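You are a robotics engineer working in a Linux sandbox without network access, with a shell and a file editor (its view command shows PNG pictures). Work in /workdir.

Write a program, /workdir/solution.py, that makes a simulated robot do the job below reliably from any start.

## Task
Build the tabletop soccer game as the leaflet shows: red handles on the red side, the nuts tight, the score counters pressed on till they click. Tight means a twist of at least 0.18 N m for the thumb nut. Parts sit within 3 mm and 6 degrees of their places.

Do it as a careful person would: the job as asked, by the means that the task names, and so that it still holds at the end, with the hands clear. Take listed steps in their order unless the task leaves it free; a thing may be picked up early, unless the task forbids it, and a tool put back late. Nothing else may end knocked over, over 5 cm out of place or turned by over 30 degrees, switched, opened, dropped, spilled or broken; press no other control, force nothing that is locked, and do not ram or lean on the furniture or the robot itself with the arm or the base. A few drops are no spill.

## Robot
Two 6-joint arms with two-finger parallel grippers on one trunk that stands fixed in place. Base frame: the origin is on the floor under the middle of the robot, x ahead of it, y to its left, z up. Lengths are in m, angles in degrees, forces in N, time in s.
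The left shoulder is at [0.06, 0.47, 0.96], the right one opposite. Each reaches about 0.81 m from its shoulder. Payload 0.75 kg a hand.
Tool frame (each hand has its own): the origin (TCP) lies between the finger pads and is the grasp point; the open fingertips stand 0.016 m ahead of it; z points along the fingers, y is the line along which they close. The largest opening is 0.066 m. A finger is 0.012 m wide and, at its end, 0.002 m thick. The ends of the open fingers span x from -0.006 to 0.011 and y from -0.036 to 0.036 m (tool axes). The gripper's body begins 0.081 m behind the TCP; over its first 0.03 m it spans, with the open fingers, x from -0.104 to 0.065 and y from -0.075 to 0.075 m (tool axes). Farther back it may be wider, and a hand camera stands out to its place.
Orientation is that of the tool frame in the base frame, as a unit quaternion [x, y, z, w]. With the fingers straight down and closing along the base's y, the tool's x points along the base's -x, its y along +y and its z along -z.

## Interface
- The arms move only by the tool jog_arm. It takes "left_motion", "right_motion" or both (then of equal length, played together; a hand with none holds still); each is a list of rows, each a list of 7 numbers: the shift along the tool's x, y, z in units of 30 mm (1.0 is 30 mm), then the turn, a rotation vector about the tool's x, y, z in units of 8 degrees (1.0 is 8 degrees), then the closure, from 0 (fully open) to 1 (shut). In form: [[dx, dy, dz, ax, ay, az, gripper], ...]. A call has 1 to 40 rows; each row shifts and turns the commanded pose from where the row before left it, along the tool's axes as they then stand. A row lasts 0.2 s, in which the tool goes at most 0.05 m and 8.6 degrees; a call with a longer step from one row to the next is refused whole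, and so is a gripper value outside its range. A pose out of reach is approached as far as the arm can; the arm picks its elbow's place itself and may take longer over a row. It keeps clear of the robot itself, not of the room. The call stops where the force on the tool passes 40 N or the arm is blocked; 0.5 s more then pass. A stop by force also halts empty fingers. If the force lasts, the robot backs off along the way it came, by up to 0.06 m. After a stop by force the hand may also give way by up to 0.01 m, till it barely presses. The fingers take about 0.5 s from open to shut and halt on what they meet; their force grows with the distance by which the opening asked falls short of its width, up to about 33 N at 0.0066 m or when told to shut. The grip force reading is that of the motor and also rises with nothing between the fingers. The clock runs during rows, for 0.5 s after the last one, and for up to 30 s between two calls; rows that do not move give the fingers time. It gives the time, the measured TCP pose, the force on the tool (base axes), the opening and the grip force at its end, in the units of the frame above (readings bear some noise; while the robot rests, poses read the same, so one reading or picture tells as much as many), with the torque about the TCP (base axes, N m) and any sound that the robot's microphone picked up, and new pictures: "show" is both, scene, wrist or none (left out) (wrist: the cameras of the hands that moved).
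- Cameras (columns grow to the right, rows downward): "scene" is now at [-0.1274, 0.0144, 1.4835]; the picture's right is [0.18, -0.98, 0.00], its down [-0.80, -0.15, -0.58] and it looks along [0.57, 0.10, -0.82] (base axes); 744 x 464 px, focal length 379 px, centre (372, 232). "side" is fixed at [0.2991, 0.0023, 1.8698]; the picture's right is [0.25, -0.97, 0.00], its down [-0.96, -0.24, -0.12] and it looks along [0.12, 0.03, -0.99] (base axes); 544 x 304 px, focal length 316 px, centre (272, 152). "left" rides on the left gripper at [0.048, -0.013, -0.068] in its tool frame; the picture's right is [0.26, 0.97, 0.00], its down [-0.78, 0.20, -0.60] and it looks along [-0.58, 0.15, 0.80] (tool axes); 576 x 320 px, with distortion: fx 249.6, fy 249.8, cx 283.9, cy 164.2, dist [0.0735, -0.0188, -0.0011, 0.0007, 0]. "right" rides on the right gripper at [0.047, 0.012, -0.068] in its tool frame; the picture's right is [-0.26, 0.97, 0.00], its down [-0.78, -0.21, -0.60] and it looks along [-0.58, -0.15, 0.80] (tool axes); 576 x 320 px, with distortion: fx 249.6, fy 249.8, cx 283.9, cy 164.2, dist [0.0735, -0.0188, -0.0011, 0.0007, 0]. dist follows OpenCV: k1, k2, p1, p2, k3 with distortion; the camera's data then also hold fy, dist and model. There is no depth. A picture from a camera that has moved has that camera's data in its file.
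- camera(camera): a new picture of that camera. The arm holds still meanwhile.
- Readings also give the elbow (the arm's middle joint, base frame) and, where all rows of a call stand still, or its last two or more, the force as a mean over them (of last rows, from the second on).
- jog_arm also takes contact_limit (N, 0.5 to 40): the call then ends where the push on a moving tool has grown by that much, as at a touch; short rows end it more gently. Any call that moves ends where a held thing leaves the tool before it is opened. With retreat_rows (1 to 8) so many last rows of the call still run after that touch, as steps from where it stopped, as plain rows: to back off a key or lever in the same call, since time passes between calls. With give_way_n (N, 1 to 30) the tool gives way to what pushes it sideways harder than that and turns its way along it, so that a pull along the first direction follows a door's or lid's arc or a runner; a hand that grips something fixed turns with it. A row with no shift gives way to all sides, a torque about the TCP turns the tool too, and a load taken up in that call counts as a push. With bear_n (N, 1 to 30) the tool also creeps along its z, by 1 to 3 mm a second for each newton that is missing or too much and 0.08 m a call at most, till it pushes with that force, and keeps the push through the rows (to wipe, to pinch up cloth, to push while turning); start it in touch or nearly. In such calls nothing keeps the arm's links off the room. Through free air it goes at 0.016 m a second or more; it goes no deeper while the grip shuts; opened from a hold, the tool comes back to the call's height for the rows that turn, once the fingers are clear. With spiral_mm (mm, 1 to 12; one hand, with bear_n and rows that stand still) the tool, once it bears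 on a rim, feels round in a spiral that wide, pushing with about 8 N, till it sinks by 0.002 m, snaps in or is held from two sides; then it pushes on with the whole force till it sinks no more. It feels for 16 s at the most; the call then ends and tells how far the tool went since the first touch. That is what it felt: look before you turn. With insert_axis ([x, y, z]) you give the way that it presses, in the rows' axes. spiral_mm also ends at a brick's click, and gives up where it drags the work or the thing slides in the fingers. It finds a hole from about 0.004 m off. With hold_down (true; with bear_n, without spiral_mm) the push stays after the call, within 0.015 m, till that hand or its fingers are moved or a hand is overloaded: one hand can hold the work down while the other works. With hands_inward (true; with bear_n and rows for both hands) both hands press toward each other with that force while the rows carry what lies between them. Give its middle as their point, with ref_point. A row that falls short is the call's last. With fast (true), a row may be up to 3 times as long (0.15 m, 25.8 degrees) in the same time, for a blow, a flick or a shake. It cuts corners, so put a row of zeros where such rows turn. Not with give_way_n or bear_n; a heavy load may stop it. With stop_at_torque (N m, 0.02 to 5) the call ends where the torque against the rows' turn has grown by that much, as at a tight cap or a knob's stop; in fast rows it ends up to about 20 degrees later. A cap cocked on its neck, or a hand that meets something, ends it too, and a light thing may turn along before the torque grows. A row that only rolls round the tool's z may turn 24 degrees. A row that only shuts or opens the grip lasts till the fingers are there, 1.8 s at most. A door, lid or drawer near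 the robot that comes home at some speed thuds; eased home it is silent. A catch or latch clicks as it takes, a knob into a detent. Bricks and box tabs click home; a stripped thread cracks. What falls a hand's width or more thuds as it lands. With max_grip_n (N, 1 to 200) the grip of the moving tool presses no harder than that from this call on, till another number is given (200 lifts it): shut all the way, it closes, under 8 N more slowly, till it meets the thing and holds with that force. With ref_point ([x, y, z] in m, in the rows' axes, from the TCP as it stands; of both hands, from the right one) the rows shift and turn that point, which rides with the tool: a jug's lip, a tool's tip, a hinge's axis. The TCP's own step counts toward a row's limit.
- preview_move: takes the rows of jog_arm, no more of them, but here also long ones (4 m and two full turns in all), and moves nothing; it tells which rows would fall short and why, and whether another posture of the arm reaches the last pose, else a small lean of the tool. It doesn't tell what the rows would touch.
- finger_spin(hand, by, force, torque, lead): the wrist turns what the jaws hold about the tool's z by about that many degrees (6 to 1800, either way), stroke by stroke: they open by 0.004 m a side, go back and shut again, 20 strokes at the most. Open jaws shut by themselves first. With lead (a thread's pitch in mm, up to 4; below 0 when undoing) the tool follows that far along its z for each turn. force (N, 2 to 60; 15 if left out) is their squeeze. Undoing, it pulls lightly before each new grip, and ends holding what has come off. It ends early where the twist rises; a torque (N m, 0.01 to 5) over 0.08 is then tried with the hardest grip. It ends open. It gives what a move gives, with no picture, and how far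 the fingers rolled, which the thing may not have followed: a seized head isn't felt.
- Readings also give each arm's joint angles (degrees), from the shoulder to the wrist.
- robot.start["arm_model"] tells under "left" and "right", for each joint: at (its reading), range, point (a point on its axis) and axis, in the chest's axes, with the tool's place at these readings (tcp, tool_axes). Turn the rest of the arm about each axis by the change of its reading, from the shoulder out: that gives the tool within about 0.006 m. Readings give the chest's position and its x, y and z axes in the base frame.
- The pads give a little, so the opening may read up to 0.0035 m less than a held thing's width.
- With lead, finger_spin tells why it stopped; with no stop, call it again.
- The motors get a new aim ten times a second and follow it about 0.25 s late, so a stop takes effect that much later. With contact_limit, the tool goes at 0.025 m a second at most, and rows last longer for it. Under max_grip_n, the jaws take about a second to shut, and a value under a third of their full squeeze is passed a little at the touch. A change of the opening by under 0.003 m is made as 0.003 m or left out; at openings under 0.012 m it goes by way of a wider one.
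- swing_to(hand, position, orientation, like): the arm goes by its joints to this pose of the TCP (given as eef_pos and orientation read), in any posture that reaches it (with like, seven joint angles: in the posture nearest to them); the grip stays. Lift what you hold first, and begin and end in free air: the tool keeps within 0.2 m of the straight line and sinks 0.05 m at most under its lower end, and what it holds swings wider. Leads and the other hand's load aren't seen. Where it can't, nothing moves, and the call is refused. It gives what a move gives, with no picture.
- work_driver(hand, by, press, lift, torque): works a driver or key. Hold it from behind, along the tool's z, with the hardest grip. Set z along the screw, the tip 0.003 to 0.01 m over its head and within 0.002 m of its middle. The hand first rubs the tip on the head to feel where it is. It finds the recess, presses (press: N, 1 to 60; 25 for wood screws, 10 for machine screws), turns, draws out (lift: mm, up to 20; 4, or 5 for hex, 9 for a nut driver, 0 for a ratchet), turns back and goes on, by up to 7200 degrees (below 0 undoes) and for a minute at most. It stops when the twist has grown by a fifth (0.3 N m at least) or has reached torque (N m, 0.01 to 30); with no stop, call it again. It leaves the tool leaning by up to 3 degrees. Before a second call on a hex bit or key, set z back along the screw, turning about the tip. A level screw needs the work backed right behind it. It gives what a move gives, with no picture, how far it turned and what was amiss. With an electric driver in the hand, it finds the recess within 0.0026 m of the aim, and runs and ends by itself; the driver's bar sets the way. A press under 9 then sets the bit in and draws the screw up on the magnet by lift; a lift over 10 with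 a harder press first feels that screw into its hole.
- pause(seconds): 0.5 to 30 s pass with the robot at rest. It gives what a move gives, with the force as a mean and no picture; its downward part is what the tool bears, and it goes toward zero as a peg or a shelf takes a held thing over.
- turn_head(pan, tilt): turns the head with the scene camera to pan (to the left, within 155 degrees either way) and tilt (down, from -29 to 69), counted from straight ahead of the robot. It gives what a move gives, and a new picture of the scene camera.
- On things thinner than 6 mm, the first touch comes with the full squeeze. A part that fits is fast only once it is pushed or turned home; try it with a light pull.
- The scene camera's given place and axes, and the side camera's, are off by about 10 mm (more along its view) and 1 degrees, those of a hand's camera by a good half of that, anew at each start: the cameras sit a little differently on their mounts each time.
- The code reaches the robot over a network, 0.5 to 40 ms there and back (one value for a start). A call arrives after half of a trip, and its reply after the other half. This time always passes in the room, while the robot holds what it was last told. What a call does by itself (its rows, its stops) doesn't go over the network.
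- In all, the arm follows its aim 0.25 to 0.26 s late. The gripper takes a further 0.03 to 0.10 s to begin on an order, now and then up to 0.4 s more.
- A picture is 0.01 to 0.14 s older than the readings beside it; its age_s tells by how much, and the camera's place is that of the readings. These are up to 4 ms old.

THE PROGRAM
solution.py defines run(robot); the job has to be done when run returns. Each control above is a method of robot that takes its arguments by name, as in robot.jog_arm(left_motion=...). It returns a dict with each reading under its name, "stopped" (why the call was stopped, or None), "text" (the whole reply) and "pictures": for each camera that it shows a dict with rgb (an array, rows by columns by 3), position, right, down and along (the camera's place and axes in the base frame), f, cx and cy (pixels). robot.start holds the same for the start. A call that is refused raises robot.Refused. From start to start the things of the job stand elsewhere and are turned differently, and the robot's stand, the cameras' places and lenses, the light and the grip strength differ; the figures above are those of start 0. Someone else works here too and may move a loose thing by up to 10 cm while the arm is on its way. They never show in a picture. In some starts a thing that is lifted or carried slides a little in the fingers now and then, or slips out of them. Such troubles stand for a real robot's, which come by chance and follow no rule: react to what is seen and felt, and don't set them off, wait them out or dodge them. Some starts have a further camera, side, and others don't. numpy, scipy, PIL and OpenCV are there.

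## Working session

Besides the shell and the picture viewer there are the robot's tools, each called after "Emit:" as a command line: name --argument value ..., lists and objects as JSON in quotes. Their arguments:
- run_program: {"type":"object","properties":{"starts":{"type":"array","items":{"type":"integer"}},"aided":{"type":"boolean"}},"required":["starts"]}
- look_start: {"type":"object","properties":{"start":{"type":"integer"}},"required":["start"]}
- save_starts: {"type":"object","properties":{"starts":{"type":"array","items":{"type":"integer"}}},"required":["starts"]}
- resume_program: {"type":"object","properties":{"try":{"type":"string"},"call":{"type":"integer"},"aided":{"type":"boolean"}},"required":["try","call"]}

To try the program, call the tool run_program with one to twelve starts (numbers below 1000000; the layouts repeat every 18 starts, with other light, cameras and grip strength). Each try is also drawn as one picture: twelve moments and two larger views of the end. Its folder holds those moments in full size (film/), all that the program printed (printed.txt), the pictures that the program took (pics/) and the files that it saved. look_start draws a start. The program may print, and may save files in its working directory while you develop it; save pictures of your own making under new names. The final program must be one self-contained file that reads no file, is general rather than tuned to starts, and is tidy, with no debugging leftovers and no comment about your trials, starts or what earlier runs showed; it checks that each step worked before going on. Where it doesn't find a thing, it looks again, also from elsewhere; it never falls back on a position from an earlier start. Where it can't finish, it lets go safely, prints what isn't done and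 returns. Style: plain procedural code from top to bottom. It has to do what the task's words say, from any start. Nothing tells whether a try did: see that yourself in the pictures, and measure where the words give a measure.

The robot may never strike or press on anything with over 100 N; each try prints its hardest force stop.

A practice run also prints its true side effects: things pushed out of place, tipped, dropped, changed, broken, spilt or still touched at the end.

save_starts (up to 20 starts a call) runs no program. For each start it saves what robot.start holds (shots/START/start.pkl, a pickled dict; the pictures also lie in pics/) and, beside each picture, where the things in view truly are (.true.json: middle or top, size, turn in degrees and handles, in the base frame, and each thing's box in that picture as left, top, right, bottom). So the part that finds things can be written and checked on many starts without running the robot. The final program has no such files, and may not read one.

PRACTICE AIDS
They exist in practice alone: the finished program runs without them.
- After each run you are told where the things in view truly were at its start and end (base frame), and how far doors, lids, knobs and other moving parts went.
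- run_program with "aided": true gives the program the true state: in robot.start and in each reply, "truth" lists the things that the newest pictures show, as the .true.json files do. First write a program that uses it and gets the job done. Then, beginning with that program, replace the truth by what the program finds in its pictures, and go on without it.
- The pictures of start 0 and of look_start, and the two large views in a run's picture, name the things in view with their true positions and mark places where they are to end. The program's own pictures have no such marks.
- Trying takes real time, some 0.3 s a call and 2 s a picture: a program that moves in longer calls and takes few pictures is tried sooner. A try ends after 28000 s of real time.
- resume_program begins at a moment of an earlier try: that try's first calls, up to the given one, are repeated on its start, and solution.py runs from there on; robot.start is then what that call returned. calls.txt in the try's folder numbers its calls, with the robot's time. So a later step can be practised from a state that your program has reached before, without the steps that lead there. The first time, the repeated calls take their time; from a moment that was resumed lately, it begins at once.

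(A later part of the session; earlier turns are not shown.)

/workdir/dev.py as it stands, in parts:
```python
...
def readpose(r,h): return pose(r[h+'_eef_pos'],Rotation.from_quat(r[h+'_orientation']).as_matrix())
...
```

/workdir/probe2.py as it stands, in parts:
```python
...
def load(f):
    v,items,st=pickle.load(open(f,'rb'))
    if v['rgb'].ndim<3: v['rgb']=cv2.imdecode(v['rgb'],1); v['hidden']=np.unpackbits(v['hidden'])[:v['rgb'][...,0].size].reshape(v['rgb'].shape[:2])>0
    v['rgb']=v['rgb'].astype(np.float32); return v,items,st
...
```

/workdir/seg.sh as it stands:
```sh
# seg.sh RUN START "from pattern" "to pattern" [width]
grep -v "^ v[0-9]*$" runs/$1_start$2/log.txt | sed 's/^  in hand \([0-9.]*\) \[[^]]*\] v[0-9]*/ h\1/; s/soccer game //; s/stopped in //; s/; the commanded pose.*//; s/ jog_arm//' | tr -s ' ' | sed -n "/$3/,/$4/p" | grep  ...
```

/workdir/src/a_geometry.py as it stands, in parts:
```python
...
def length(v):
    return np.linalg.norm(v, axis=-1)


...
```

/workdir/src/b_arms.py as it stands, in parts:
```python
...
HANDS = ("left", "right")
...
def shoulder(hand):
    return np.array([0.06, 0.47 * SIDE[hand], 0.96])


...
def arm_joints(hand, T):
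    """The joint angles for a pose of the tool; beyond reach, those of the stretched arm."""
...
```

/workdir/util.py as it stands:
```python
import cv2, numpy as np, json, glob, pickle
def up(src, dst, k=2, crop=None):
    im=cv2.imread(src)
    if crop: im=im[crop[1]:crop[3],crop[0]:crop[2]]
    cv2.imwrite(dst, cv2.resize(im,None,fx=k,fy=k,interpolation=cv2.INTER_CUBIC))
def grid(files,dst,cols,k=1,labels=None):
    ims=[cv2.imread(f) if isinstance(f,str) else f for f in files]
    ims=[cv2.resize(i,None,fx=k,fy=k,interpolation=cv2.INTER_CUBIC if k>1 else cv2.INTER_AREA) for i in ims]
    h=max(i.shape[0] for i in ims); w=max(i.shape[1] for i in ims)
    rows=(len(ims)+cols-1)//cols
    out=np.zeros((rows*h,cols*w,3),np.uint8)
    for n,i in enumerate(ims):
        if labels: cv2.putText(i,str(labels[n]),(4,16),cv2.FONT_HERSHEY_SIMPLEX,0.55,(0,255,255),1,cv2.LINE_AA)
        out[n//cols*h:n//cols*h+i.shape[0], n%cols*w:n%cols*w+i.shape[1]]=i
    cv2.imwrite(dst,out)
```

View /workdir/v/v.png

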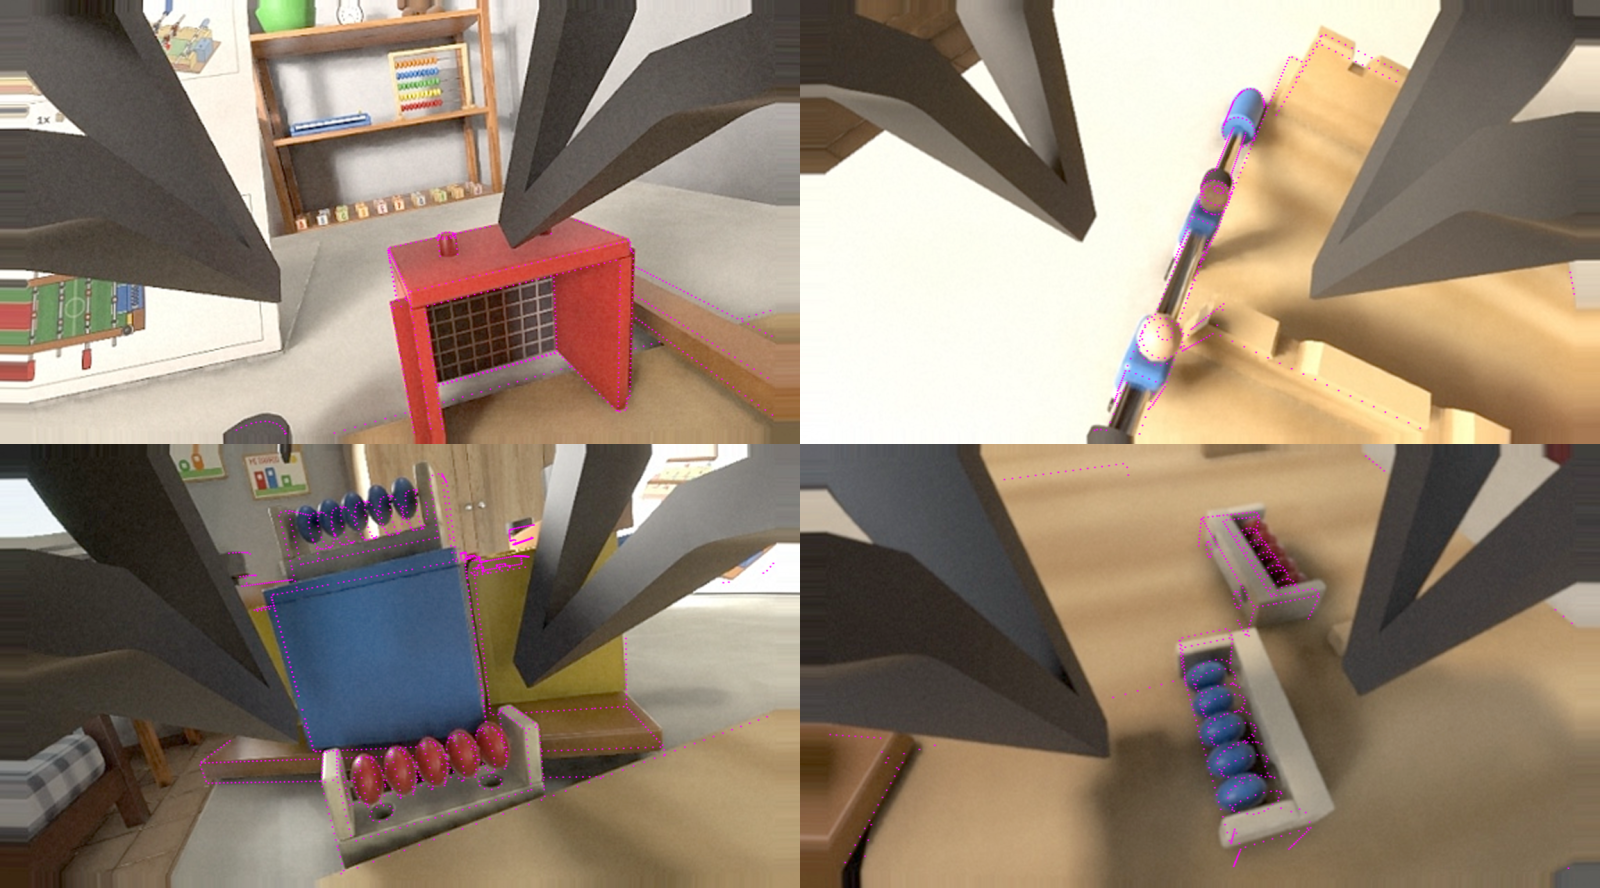

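```bash
cd /workdir && cat > t.py <<'E'
from dev import *
import json
s=pickle.load(open('shots/0/start.pkl','rb'))
for j in s['arm_model']['right']['joints'] if 'joints' in s['arm_model']['right'] else s['arm_model']['right']: print(j)
for i in range(18):
    L={}
    for f in glob.glob('shots/%d/pics/*.true.json'%i):
        for t in json.load(open(f))['things']: L[(t['name'],tuple(t['centre']))]=t
    o=[]
    for (n,c),t in L.items():
        c=np.array(c); d=min(length((c-shoulder(h))[:2]) for h in HANDS)
        if d>0.64 and 'board' not in n and 'box' not in n: o.append('%s %.3f (%.2f %.2f %.3f t%d)'%(n.split()[-1],d,*c,t['tilt']))
    print(i,len(L),'; '.join(o))
E
python t.py
```

```text
at
range
point
axis
slides
tcp
tool_axes
0 16 nut 0.694 (0.70 -0.21 0.751 t42)
1 16 nut 0.689 (0.65 -0.12 0.747 t0)
2 16 nut 0.677 (0.64 -0.12 0.755 t0)
3 16 
4 16 
5 16 nut 0.659 (0.59 -0.07 0.755 t0)
6 16 goal 0.648 (0.60 -0.12 0.783 t0); nut 0.724 (0.63 -0.02 0.755 t0); nut 0.659 (0.66 -0.19 0.751 t43)
7 16 nut 0.651 (0.59 -0.10 0.755 t0)
8 16 
9 16 goal 0.668 (0.66 -0.18 0.783 t0); nut 0.716 (0.66 -0.08 0.755 t0); nut 0.665 (0.61 -0.10 0.755 t0)
10 16 nut 0.693 (0.71 -0.22 0.752 t49)
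11 16 
12 16 
13 16 goal 0.641 (0.65 -0.21 0.783 t0); nut 0.727 (0.69 -0.11 0.752 t46)
14 16 
15 16 
16 16 
17 15 nut 0.659 (0.68 -0.25 0.755 t0); nut 0.716 (0.68 -0.11 0.752 t43); nut 0.706 (0.70 -0.17 0.755 t0)
```

```bash
cd /workdir && cat > t.py <<'E'
from dev import *
s=pickle.load(open('shots/0/start.pkl','rb'))
m=s['arm_model']['right']; print(m['at'],m['range'])
print(s['right_joint angles'],arm_joints('right',readpose(s,'right')))
E
python t.py; sh seg.sh 037 0 "checkpoint nut_4" "XXX" | grep -E "plan|down|hover|look nut"; sh seg.sh 037 9 "checkpoint nut_3" "checkpoint nut_2" | grep -E "plan|down|hover|look nut" | head; sh seg.sh 037 1 "checkpoint nut_4" "XXX" | head -8
```

```text
[49.96, 5.63, 0.0, 82.01, -0.01, 93.1, 49.88] [[-175.0, 175.0], [-104.0, 70.0], [0.0, 0.0], [2.0, 178.0], [-175.0, 175.0], [-105.0, 126.0], [-175.0, 175.0]]
[50.0, 5.6, 0.0, 82.0, 0.0, 93.1, 49.9] [50.03  5.5  82.13 -0.1  93.03 50.02]
look nut 3 1.63 (701.9 -211.2 745.7 yaw -7.1 tilt 40.4)
plan nut 3 right 10.3 40 10 (429.5 -287.7 761.0 yaw -134.8 tilt 90.0) False
 hover 1.4 [ 0.6 -0. 0.8 0.6 1.8 -0.6]
 down [-0.3 0. 0.7 0.1 0. -0.2] [-4.5, -2.3, -0.7]
 set down 5.1
look nut 3 1.46 (433.8 -286.9 761.5 yaw 73.6 tilt 90.1)
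plan nut 3 right 4.9 30 60 (391.4 68.6 820.0 yaw -165.5 tilt 0.0) False
 hover 1.77 [ 0.4 -0.2 -0.9 -0.1 0. 0.3]
 down [ 0.7 0.3 2.3 -0.5 -0.3 -0. ] [-3.1, -1.4, 4.4]
 set down 3.4
look nut 3 1.53 (393.7 71.1 820.2 yaw -165.5 tilt 1.7)
plan nut 3 left 0.6 8 10 (588.5 169.5 820.0 yaw -31.1 tilt 0.0) True
 hover 1.55 [-0.8 0. 0.7 1.6 0.6 0. ]
 down [ 0.5 -0.2 1.9 -0.2 -0.1 0.2] [2.3, -3.4, -0.1]
look nut 2 1.59 (651.9 -73.3 749.0 yaw -172.5 tilt 2.2)
plan nut 2 right 6.9 48 50 (484.2 52.0 820.0 yaw -90.4 tilt 0.0) False
 hover 1.66 [ 0.4 -0.1 0.9 0.6 -1.5 0. ]
 down [ 2.6 -0.3 0.8 0.4 -0.5 -0.5] [4.5, 5.7, -2.9]
 set down 5.2
look nut 2 1.52 (482.4 55.2 819.7 yaw -90.4 tilt 2.3)
plan nut 2 left 0.5 8 10 (485.1 257.7 820.0 yaw -90.1 tilt 0.0) True
 hover 1.6 [-0.2 1.2 0.3 -0.1 -0.1 0. ]
 down [ 1.3 -1.4 -1.6 -0.2 -0.2 -0.2] [4.1, -4.2, -0.9]
look nut 2 1.47 (485.0 260.8 825.4 yaw 129.5 tilt 4.9)
== checkpoint nut_4 call 1769 clock 3431.2 cpu 354
look nut 2 1.46 (658.0 -123.2 737.4 yaw 157.2 tilt 2.7)
seating nut 2: across 265.5 above -82.9
plan nut 2 left inf 3 0 (580.7 131.5 820.0 yaw -94.7 tilt 0.0) True
nut 2: no grasp reaches it
look nut 2 1.43 (658.0 -124.9 739.9 yaw 52.4 tilt 4.5)
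 seen box 1.57 (489.2 14.4 740.6 yaw -94.8 tilt 0.4) [-1. 1. 1.]
look box 1.57 (489.2 14.4 740.6 yaw -94.8 tilt 0.4)
```

```bash
cd /workdir && ls -l --time-style=+%T runs/037_start*/log.txt runs/037_start0/ck_cal.pkl| awk '{print $6,$7}'; sh seg.sh 037 9 "checkpoint red_keeper" "checkpoint blue_striker" | grep -E "TRUE|try|home|seating|plan|look.*rod"; echo; sh seg.sh 037 9 "checkpoint rail_2" "checkpoint rail_1" | grep -vE "seen box|look box" | tail -32;  sh seg.sh 037 1 "TRUE 676 top" "checkpoint rail_1" | grep -vE "seen box|look box"
```

```text
12:53:19 runs/037_start0/ck_cal.pkl
14:11:24 runs/037_start0/log.txt
14:08:17 runs/037_start1/log.txt
14:07:20 runs/037_start14/log.txt
13:07:49 runs/037_start2/log.txt
14:04:42 runs/037_start5/log.txt
14:09:17 runs/037_start9/log.txt
look blue keeper rod 1.27 (562.6 495.4 796.9 yaw -81.3 tilt 11.8)
seating blue keeper rod: across 559.6 above 1.5
plan blue keeper rod left 0.3 15 10 (409.4 43.5 796.0 yaw 89.7 tilt 0.0) True
 try [0. 0.] landed [0.8 2.6 5.3] under rim 10.7 [ 1.1 -0. -0. ]
 home 0.6 [-2.8 0.5 0.5 1. -0.2 0. ]
 TRUE 343 blue keeper rod [0.44 0.04 0.79] 90.0 6 moved 458
look blue keeper rod 1.33 (408.1 46.4 795.4 yaw 89.7 tilt 6.6)
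seating blue keeper rod: across 3.2 above -1.1
plan blue keeper rod left 0.1 12 10 (411.2 45.3 796.0 yaw 89.7 tilt 0.0) True
 try [0. 0.] landed [0.7 1.1 1.1] under rim 14.9 [0.7 0.4 0.1]
 home 0.1 [-0.4 -0.3 0.1 0.5 0.1 0.1]
look blue keeper rod 1.25 (410.9 46.2 796.5 yaw 89.7 tilt 10.0)
seating blue keeper rod: across 1.1 above 0.5
look blue striker rod 1.11 (554.2 545.6 794.7 yaw -81.5 tilt 8.4)
seating blue striker rod: across 490.6 above -1.2
plan blue striker rod left 0.1 8 0 (410.4 172.2 796.0 yaw 89.8 tilt 0.0) True
 try [0. 0.] landed [-0.3 1.1 7.3] under rim 8.7 [-0.8 -0.8 0.7]
 home 0.6 [-3. 0.3 0.7 -0.7 -0.7 0.8]
 TRUE 425 blue striker rod [0.44 0.17 0.79] 89.0 6 moved 384
look blue striker rod 1.14 (408.5 173.6 796.0 yaw 89.2 tilt 5.0)
seating blue striker rod: across 2.7 above -0.7
plan blue striker rod left 0.0 5 0 (411.1 173.4 796.0 yaw 89.5 tilt 0.0) True
 try [0. 0.] landed [-0.5 2.8 4.4] under rim 11.6 [-0.4 0.6 -0. ]
 home 1.3 [-3. -0.5 1.3 -0.3 0.6 -0.1]
look blue striker rod 1.11 (408.1 173.3 794.5 yaw 89.3 tilt 8.1)
seating blue striker rod: across 3.4 above -1.3
plan blue striker rod left 0.1 8 0 (410.9 172.5 796.0 yaw 89.8 tilt 0.0) True
 try [0. 0.] landed [ 0.5 -0. 9.4] under rim 6.6 [-0.1 0.1 -0.1]
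 home 1.1 [-1.6 -0.3 1.1 0. 0. -0. ]
look blue striker rod 1.13 (410.5 172.3 794.4 yaw 89.5 tilt 0.6)
seating blue striker rod: across 1.0 above -1.4

 h1.33 box 1.25 [ 0.3 -0.4 -0. -0.1 -0.1 0. ]
 try [0. 0.] landed [-1.4 -0.4 13.5] under rim 7.5 [-0.1 0.1 0.1]
 h1.25 box 1.28 [-0. 0.1 -0.3 -0. -0.1 0. ]
 feel 0.4/4 2.5/3 2.8/3 3.6/4 3.4/3 5.8/7 drift [0.7 0.4]
 home 0.8 [-1.4 0.6 8.2 3.3 -0.6 0.6]
 TRUE 657 top rail [0.5 0.14 0.82] 91.0 5 moved 160
 seen rail 1 1.48 (492.1 143.3 819.1 yaw -89.9 tilt 4.5) [-1. 2. 11.]
look rail 1 1.48 (492.1 143.3 819.1 yaw -89.9 tilt 4.5)
seating rail 1: across 3.8 above 19.5
 box 1.3 [-1.6 2.4 0.3 -0.1 0. -0.2]
 TRUE 674 top rail [0.5 0.14 0.81] 90.0 0 moved 11
 seen rail 1 1.41 (492.5 139.8 809.4 yaw -89.6 tilt 5.5) [ 0. -3. -10.]
look rail 1 1.41 (492.5 139.8 809.4 yaw -89.6 tilt 5.5)
seating rail 1: across 1.7 above 6.5
plan rail 1 left 0.2 13 15 (492.1 140.6 808.0 yaw 89.8 tilt 0.0) True
 hover 1.41 [-1.2 3.3 -1.1 -1.7 1.9 -0.6]
 down [-0. 0.2 1.1 -0.2 -0.2 0.3] [2.6, -0.9, 0.5]
 shut 0.0195 [0.7, -0.3, -0.4]
 h1.18 box 1.34 [-0.5 0.8 -0.3 0.2 0.2 -0. ]
 h1.2 box 1.31 [-0.1 0.3 -0. 0.1 -0. 0. ]
 feel 0.9/2 1.9/6 3.0/7 drift [-0.3 -0.5]
 h1.21 box 1.38 [-0.2 -0.1 0. -0. 0. 0. ]
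 try [0. 0.] landed [-1.3 1.2 16.9] under rim 4.1 [0.1 0.6 0.2]
 feel 0.1/4 0.2/3 0.2/2 -1.2/1 -1.5/3 -1.4/2 drift [-1.3 -0.3]
 h1.24 box 1.33 [ 0.2 -0.2 -0. -0. 0. -0. ]
 try [0. 0.] landed [ 0.3 1.3 12.1] under rim 8.9 [-0.2 0.1 0.3]
 h1.18 box 1.4 [ 0.3 -0. 0.6 -0.2 -0.1 0. ]
 feel -0.1/3 0.0/3 -0.2/3 0.7/3 2.0/8 4.9/11 drift [ 0.7 -1. ]
 home -0.1 [-0.8 -0.4 -0.5 0.2 0.5 0.1]
look rail 1 1.73 (493.1 140.1 810.1 yaw 90.0 tilt 0.3)
seating rail 1: across 1.9 above 4.3
== checkpoint rail_1 call 724 clock 1505.9 cpu 255
 TRUE 676 top rail [0.55 0.01 0.82] 90.0 5 moved 165
 seen rail 1 1.6 (559.4 11.9 818.9 yaw -91.2 tilt 4.7) [ 3. 2. 10.]
look rail 1 1.6 (559.4 11.9 818.9 yaw -91.2 tilt 4.7)
seating rail 1: across 5.2 above 18.1
 box 1.59 [-1.2 1.9 0.1 -0.2 0. -0.1]
 TRUE 691 top rail [0.55 0.02 0.81] 90.0 0 moved 11
look rail 1 1.32 (555.4 12.3 818.6 yaw -89.1 tilt 4.8)
seating rail 1: across 5.7 above 17.0
plan rail 1 left 0.3 18 20 (557.3 9.4 808.0 yaw 90.1 tilt 0.0) True
 hover 1.51 [ 1.8 -0.6 -9.8 -2.5 3.8 -0.4]
 down [-0.1 0.5 0.1 -0. -0.2 0. ] [7.2, -3.6, 0.6]
 shut 0.0193 [0.5, -1.2, -0.4]
 h1.55 box 1.39 [-0. 1.4 -0. 0.3 -0. 0. ]
 h1.56 box 1.39 [ 0.2 0.3 0.5 0. -0. 0. ]
 feel 1.5/3 0.6/2 -0.1/2 -0.2/1 0.2/2 0.4/2 drift [ 0.1 -0.2]
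 h1.54 box 1.29 [-0. -0.4 -0.1 -0.1 -0. -0.1]
 try [0. 0.] landed [-1.2 0.2 13.7] under rim 7.3 [-0.1 0.1 -0.2]
 h1.53 box 1.4 [ 0.3 0.1 0.2 -0.1 0. -0. ]
 feel 1.2/2 -0.6/1 -0.5/1 0.6/2 1.5/2 2.7/6 5.3/14 drift [ 0.9 -1.1]
 home 0.3 [ 0.7 -0.6 -0.1 0.2 -0.1 0.1]
look rail 1 1.61 (557.9 10.0 807.7 yaw 89.6 tilt 3.7)
seating rail 1: across 2.5 above 2.4
== checkpoint rail_1 call 738 clock 1607.6 cpu 249
```

```bash
cd /workdir && sh seg.sh 037 9 "checkpoint nut_2" "XXX" | grep -vE "^ h1|seen box|look box|feel|  goal| goal 1" | head -70; sh seg.sh 037 5 "checkpoint nut_1" "XXX" | grep -vE "^ h1|seen box|look box|feel|press| goal 1|shut" | head -70; python - <<'E'
import json,glob
for i in range(18):
    t=json.load(open(glob.glob('/workdir/shots/%d/pics/*scene.true.json'%i)[0]))['things']
    print(i,[(x['name'][:5]+x['name'].split()[1][0],x['tilt']) for x in t if x['name'].endswith(' rod')],end=' ')
E
```

```text
== checkpoint nut_2 call 1719 clock 3441.3 cpu 370
look blue counter 1.22 (436.1 -133.4 757.2 yaw 105.9 tilt 91.4)
seating blue counter: across 150.2 above -78.5
plan blue counter right 8.3 3 0 (465.4 -156.4 755.8 yaw -31.9 tilt 90.0) False
 hover 1.11 [ 0.2 0.3 -0.9 -2.3 -1.3 -0.9]
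 down [-2.7 -0.7 0.3 -0.2 0.2 -0.1] [-4.6, -4.3, -0.6]
 shut 0.0593 [-3.6, -3.4, -1.4]
 set down 4.4
 TRUE 1747 blue score counter [ 0.46 -0.16 0.76] 154.0 90 moved 30
look blue counter 1.27 (468.6 -154.4 756.0 yaw 121.4 tilt 91.4)
seating blue counter: across 170.9 above -78.3
plan blue counter right 5.3 41 50 (400.2 -156.4 747.2 yaw -2.7 tilt 0.0) False
 hover 1.22 [-1.8 -0.7 -0.3 1. 1. 0.4]
 down [ 0.2 0.8 0. 0.2 -0.1 -0.1] [-0.3, 1.2, -1.4]
 shut 0.0593 [0.0, 1.5, 0.3]
 set down 6.2
 TRUE 1777 blue score counter [ 0.41 -0.16 0.76] 177.0 0 moved 28
look blue counter 1.29 (401.9 -155.5 747.5 yaw -2.6 tilt 1.2)
seating blue counter: across 170.7 above -65.9
plan blue counter right 0.1 9 10 (407.7 -2.6 814.0 yaw 87.2 tilt 0.0) True
 TRUE 1788 blue score counter [ 0.46 -0.11 0.76] 179.0 0 moved 47
 hover 0.75 [-18.6 11.2 5.6 -44.6 -19.1 24.1]
blue counter: it isn't where it was
look blue counter 0.02 (401.9 -155.5 747.5 yaw -2.6 tilt 1.2)
 seen blue counter 1.25 (454.1 -105.0 747.9 yaw -1.3 tilt 2.1) [52. 51. 0.]
look blue counter 1.25 (454.1 -105.0 747.9 yaw -1.3 tilt 2.1)
seating blue counter: across 123.7 above -66.4
plan blue counter right 0.1 9 10 (408.6 -0.7 814.0 yaw -93.0 tilt 0.0) True
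 hover 1.25 [-0.8 0.2 1.5 3.5 0.6 0.6]
 down [-0.8 -1. -2.5 -0.2 0.3 0.1] [-5.4, -3.5, 0.4]
 shut 0.0148 [2.5, 1.9, 0.2]
 try [0. 0.] landed [ 0.7 -2.2 7.2] under rim -0.2 [-0.7 -1.6 0.1]
 try [0. 0.] landed [-0.5 3. 7.3] under rim -0.3 [-0. -0.9 -0.1]
 try [0. 0.] landed [0.5 0.4 1.3] under rim 5.7 [-0.1 -0.2 -0.5]
 press 2 [-0.5, -0.8, 5.3] [ 0.5 1. -0.1]
 press 4 [1.4, 1.6, 9.9] [ 0.8 1.2 -0.3]
 press 6 [2.5, 5.0, 13.6] [ 1. 1.1 -0.5]
 press 8 [-1.9, -0.6, 12.8] [ 1. 1.1 -0.5]
 press 10 [-0.5, 1.2, 17.4] [ 1.4 1.3 -0.5]
 press 12 [-0.9, -0.4, 18.1] [ 1.6 1.3 -0.5]
 press 14 [0.0, 0.9, 18.2] [ 1.7 1.4 -0.5]
 press 16 [-8.8, -12.3, 16.5] [ 1.8 1.3 -0.5]
 press 18 [-8.9, -10.9, 16.7] [ 1.9 1.4 -0.5]
 press 20 [-5.1, -7.0, 20.5] [ 2.1 1.3 -0.8]
 press 22 [-6.6, -8.8, 21.4] [ 2.3 1.4 -0.8]
 press 24 [-8.4, -9.9, 22.9] [ 2.5 1.5 -1. ]
 [1856] ['heard: snap']
 press 26 [-11.8, -12.9, 23.8] [ 2.8 1.6 -1.4]
 TRUE 1858 blue score counter [ 0.41 -0. 0.83] 87.0 0 moved 132
look blue counter 1.1 (407.8 -0.1 814.0 yaw -92.9 tilt 0.4)
seating blue counter: across 1.2 above 2.2
== checkpoint blue_counter call 1862 clock 3734.0 cpu 409
look red counter 1.15 (344.8 -117.4 751.4 yaw -13.8 tilt 80.7)
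seating red counter: across 421.6 above -78.8
plan red counter left inf 81 0 (422.2 288.4 814.0 yaw 87.0 tilt 0.0) True
red counter: no grasp reaches it
look red counter 1.34 (345.1 -117.4 751.2 yaw -12.9 tilt 80.3)
seating red counter: across 419.5 above -78.6
plan red counter right 17.7 13 0 (449.5 -118.2 755.8 yaw 88.3 tilt 90.0) False
 hover 1.08 [-0.3 -0.6 0.3 0.7 1.4 -0.4]
== checkpoint nut_1 call 1448 clock 3024.3 cpu 386
look blue counter 1.32 (302.0 -150.3 755.5 yaw -120.2 tilt 90.5)
seating blue counter: across 130.4 above -84.8
plan blue counter right 9.5 1 0 (283.6 -161.4 755.3 yaw 159.1 tilt 90.0) False
 TRUE 1454 blue score counter [ 0.33 -0.18 0.76] 115.0 90 moved 51
 hover 0.42 [ 3.7 -16.9 -1.6 -60.1 6.2 -0.2]
blue counter: it isn't where it was
look blue counter 0.55 (302.0 -150.3 755.5 yaw -120.2 tilt 90.5)
 seen blue counter 1.12 (334.2 -168.7 744.4 yaw 86.7 tilt 3.0) [ 32. -32. 3.]
look blue counter 1.12 (334.2 -168.7 744.4 yaw 86.7 tilt 3.0)
seating blue counter: across 158.1 above -76.0
plan blue counter right 2.5 3 0 (295.0 -22.4 814.0 yaw -111.8 tilt 0.0) True
 hover 0.94 [ 0.6 -2.5 -1.7 -13.6 3.3 -0.6]
 down [ 1.3 1.6 16.1 0.1 -0.5 0.1] [-9.2, -12.0, 23.5]
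blue counter: the fingers don't get down beside it
 seen blue counter 1.16 (338.2 -186.4 757.6 yaw -127.1 tilt 93.1) [ 3. -5. 1.]
look blue counter 1.16 (338.2 -186.4 757.6 yaw -127.1 tilt 93.1)
seating blue counter: across 169.4 above -83.3
plan blue counter right 12.0 37 40 (306.0 -184.8 755.8 yaw 99.3 tilt 90.0) False
 hover 1.35 [-0.4 1.2 -1.1 3.4 -1.9 1.3]
 down [ 2.2 0.3 1.9 0.2 -0.4 -0.4] [2.4, 0.6, 0.0]
 set down 5.3
 TRUE 1514 blue score counter [ 0.31 -0.2 0.76] 111.0 90 moved 30
look blue counter 1.27 (307.6 -183.7 755.7 yaw -114.4 tilt 90.6)
seating blue counter: across 179.9 above -84.0
plan blue counter right 5.9 41 50 (338.6 -205.1 747.9 yaw 128.0 tilt 0.0) False
 hover 1.19 [ 0.9 1. 0.9 1.3 -1.4 -1. ]
 down [ 0.6 0.9 0.5 -0. -0.1 -0.3] [-1.3, 0.1, 0.6]
 set down 6.2
 TRUE 1543 blue score counter [ 0.34 -0.21 0.76] 125.0 0 moved 27
look blue counter 1.19 (341.6 -206.6 747.3 yaw 124.8 tilt 1.1)
seating blue counter: across 194.8 above -72.4
plan blue counter right 0.0 1 0 (296.7 -24.4 814.0 yaw -111.6 tilt 0.0) True
 hover 1.08 [-0.1 1.9 0.4 0.7 -0.3 0.3]
 down [-2. 0.2 -1.6 -0.2 0.7 0.1] [-1.3, -0.3, -0.7]
 try [0. 0.] landed [0.1 0.5 2.1] under rim 4.9 [-0.4 0.3 0. ]
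 TRUE 1575 thumb nut [0.47 0.19 0.83] -92.0 2 moved 5
 TRUE 1575 thumb nut [0.22 0.02 0.83] -174.0 2 moved 5
 TRUE 1579 top rail [0.42 0.08 0.82] 68.0 3 moved 4
 TRUE 1579 top rail [0.27 0.14 0.81] -112.0 3 moved 4
 TRUE 1579 thumb nut [0.31 0.25 0.83] 11.0 3 moved 4
 TRUE 1579 thumb nut [ 0.37 -0.04 0.84] 77.0 3 moved 4
 [1585] ['heard: snap']
 TRUE 1587 blue score counter [ 0.29 -0.03 0.83] -112.0 3 moved 139
 TRUE 1588 blue score counter [ 0.29 -0.02 0.83] -112.0 1 moved 5
look blue counter 1.1 (295.9 -21.0 820.0 yaw -112.2 tilt 2.5)
seating blue counter: across 1.5 above -1.1
== checkpoint blue_counter call 1591 clock 3340.6 cpu 431
look red counter 1.14 (407.4 -193.2 756.0 yaw 98.2 tilt 91.6)
seating red counter: across 460.6 above -80.0
plan red counter right 8.5 42 50 (308.2 -133.8 747.4 yaw -51.8 tilt 0.0) False
 hover 1.22 [ 0.7 -1.4 0.2 -2.1 -0.9 -0.5]
 down [ 0.2 0.2 0.8 -0.2 0.1 -0. ] [-0.1, 0.0, -1.3]
 set down 6.4
 TRUE 1616 red score counter [ 0.3 -0.14 0.76] -53.0 0 moved 124
look red counter 1.1 (307.6 -133.3 747.0 yaw -52.1 tilt 1.2)
seating red counter: across 404.8 above -67.7
plan red counter right 3.3 9 10 (404.8 32.4 820.0 yaw 158.1 tilt 0.0) False
 hover 1.11 [ 1.9 0.1 0.7 0.2 0.4 -0.3]
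 down [-0.5 -0.8 -0.6 0. 0.3 -0. ] [0.8, 0.5, -1.7]
 set down 9.7
 TRUE 1639 red score counter [0.4 0.03 0.84] -22.0 1 moved 206
look red counter 1.25 (406.5 34.4 823.8 yaw 158.6 tilt 1.7)
seating red counter: across 220.8 above 7.4
plan red counter left 0.0 2 0 (403.3 245.7 814.0 yaw 68.3 tilt 0.0) True
 hover 1.15 [ 0. -0.4 -2. -0.2 -3.1 -1.4]
 down [-0.1 -0.1 1.4 -0.3 -0.2 0.3] [4.5, -6.2, -0.3]
 try [0. 0.] landed [ 0.5 -0.4 1.6] under rim 5.4 [-0.3 0.2 0.4]
 [1676] ['heard: snap']
 TRUE 1677 blue striker rod [0.38 0.13 0.79] 68.0 9 moved 4
0 [('red kk', 11), ('blue s', 0), ('red ss', 0), ('blue k', 11)] 1 [('red kk', 11), ('blue s', 16), ('red ss', 0), ('blue k', 11)] 2 [('red kk', 11), ('blue s', 87), ('red ss', 0), ('blue k', 11)] 3 [('red kk', 11), ('blue s', 0), ('red ss', 0), ('blue k', 11)] 4 [('red kk', 11), ('blue s', 0), ('red ss', 0), ('blue k', 11)] 5 [('red kk', 11), ('blue s', 0), ('red ss', 0), ('blue k', 11)] 6 [('red kk', 11), ('blue s', 0), ('red ss', 0), ('blue k', 11)] 7 [('red kk', 11), ('blue s', 0), ('red ss', 0), ('blue k', 11)] 8 [('red kk', 11), ('blue s', 0), ('red ss', 0), ('blue k', 11)] 9 [('red kk', 11), ('blue s', 0), ('red ss', 0), ('blue k', 11)] 10 [('red kk', 11), ('blue s', 13), ('red ss', 0), ('blue k', 11)] 11 [('red kk', 11), ('blue s', 0), ('red ss', 0), ('blue k', 11)] 12 [('red kk', 11), ('blue s', 0), ('red ss', 0), ('blue k', 11)] 13 [('red kk', 11), ('blue s', 0), ('red ss', 0), ('blue k', 11)] 14 [('red kk', 11), ('blue s', 0), ('red ss', 0), ('blue k', 11)] 15 [('red kk', 11), ('blue s', 0), ('red ss', 107), ('blue k', 11)] 16 [('red kk', 11), ('blue s', 0), ('red ss', 0), ('blue k', 11)] 17 [('red kk', 11), ('blue s', 0), ('red ss', 0), ('blue k', 11)] 
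```

```bash
cd /workdir && ls && wc -l src/*.py probe2.py m_0.py
```

```text
cache
cal14.pkl
dev.py
geo.py
lg.sh
m_0.py
m_box.py
m_x.py
main.py
mk.sh
mkcache.py
old
pics
probe2.py
runs
seg.sh
shapefit.py
shots
solution.py
src
start0
t.py
t_box.py
t_plan.py
t_survey.py
truth.py
util.py
v
vv.py
zoom.py
   140 src/a_geometry.py
   240 src/b_arms.py
   258 src/c_vision.py
   206 src/d_parts.py
   220 src/e_seeing.py
   255 src/f_moving.py
   112 src/g_box.py
   163 src/h_planning.py
   116 src/i_handling.py
   265 src/j_fitting.py
   128 src/k_job.py
    44 probe2.py
     1 m_0.py
  2148 total
```

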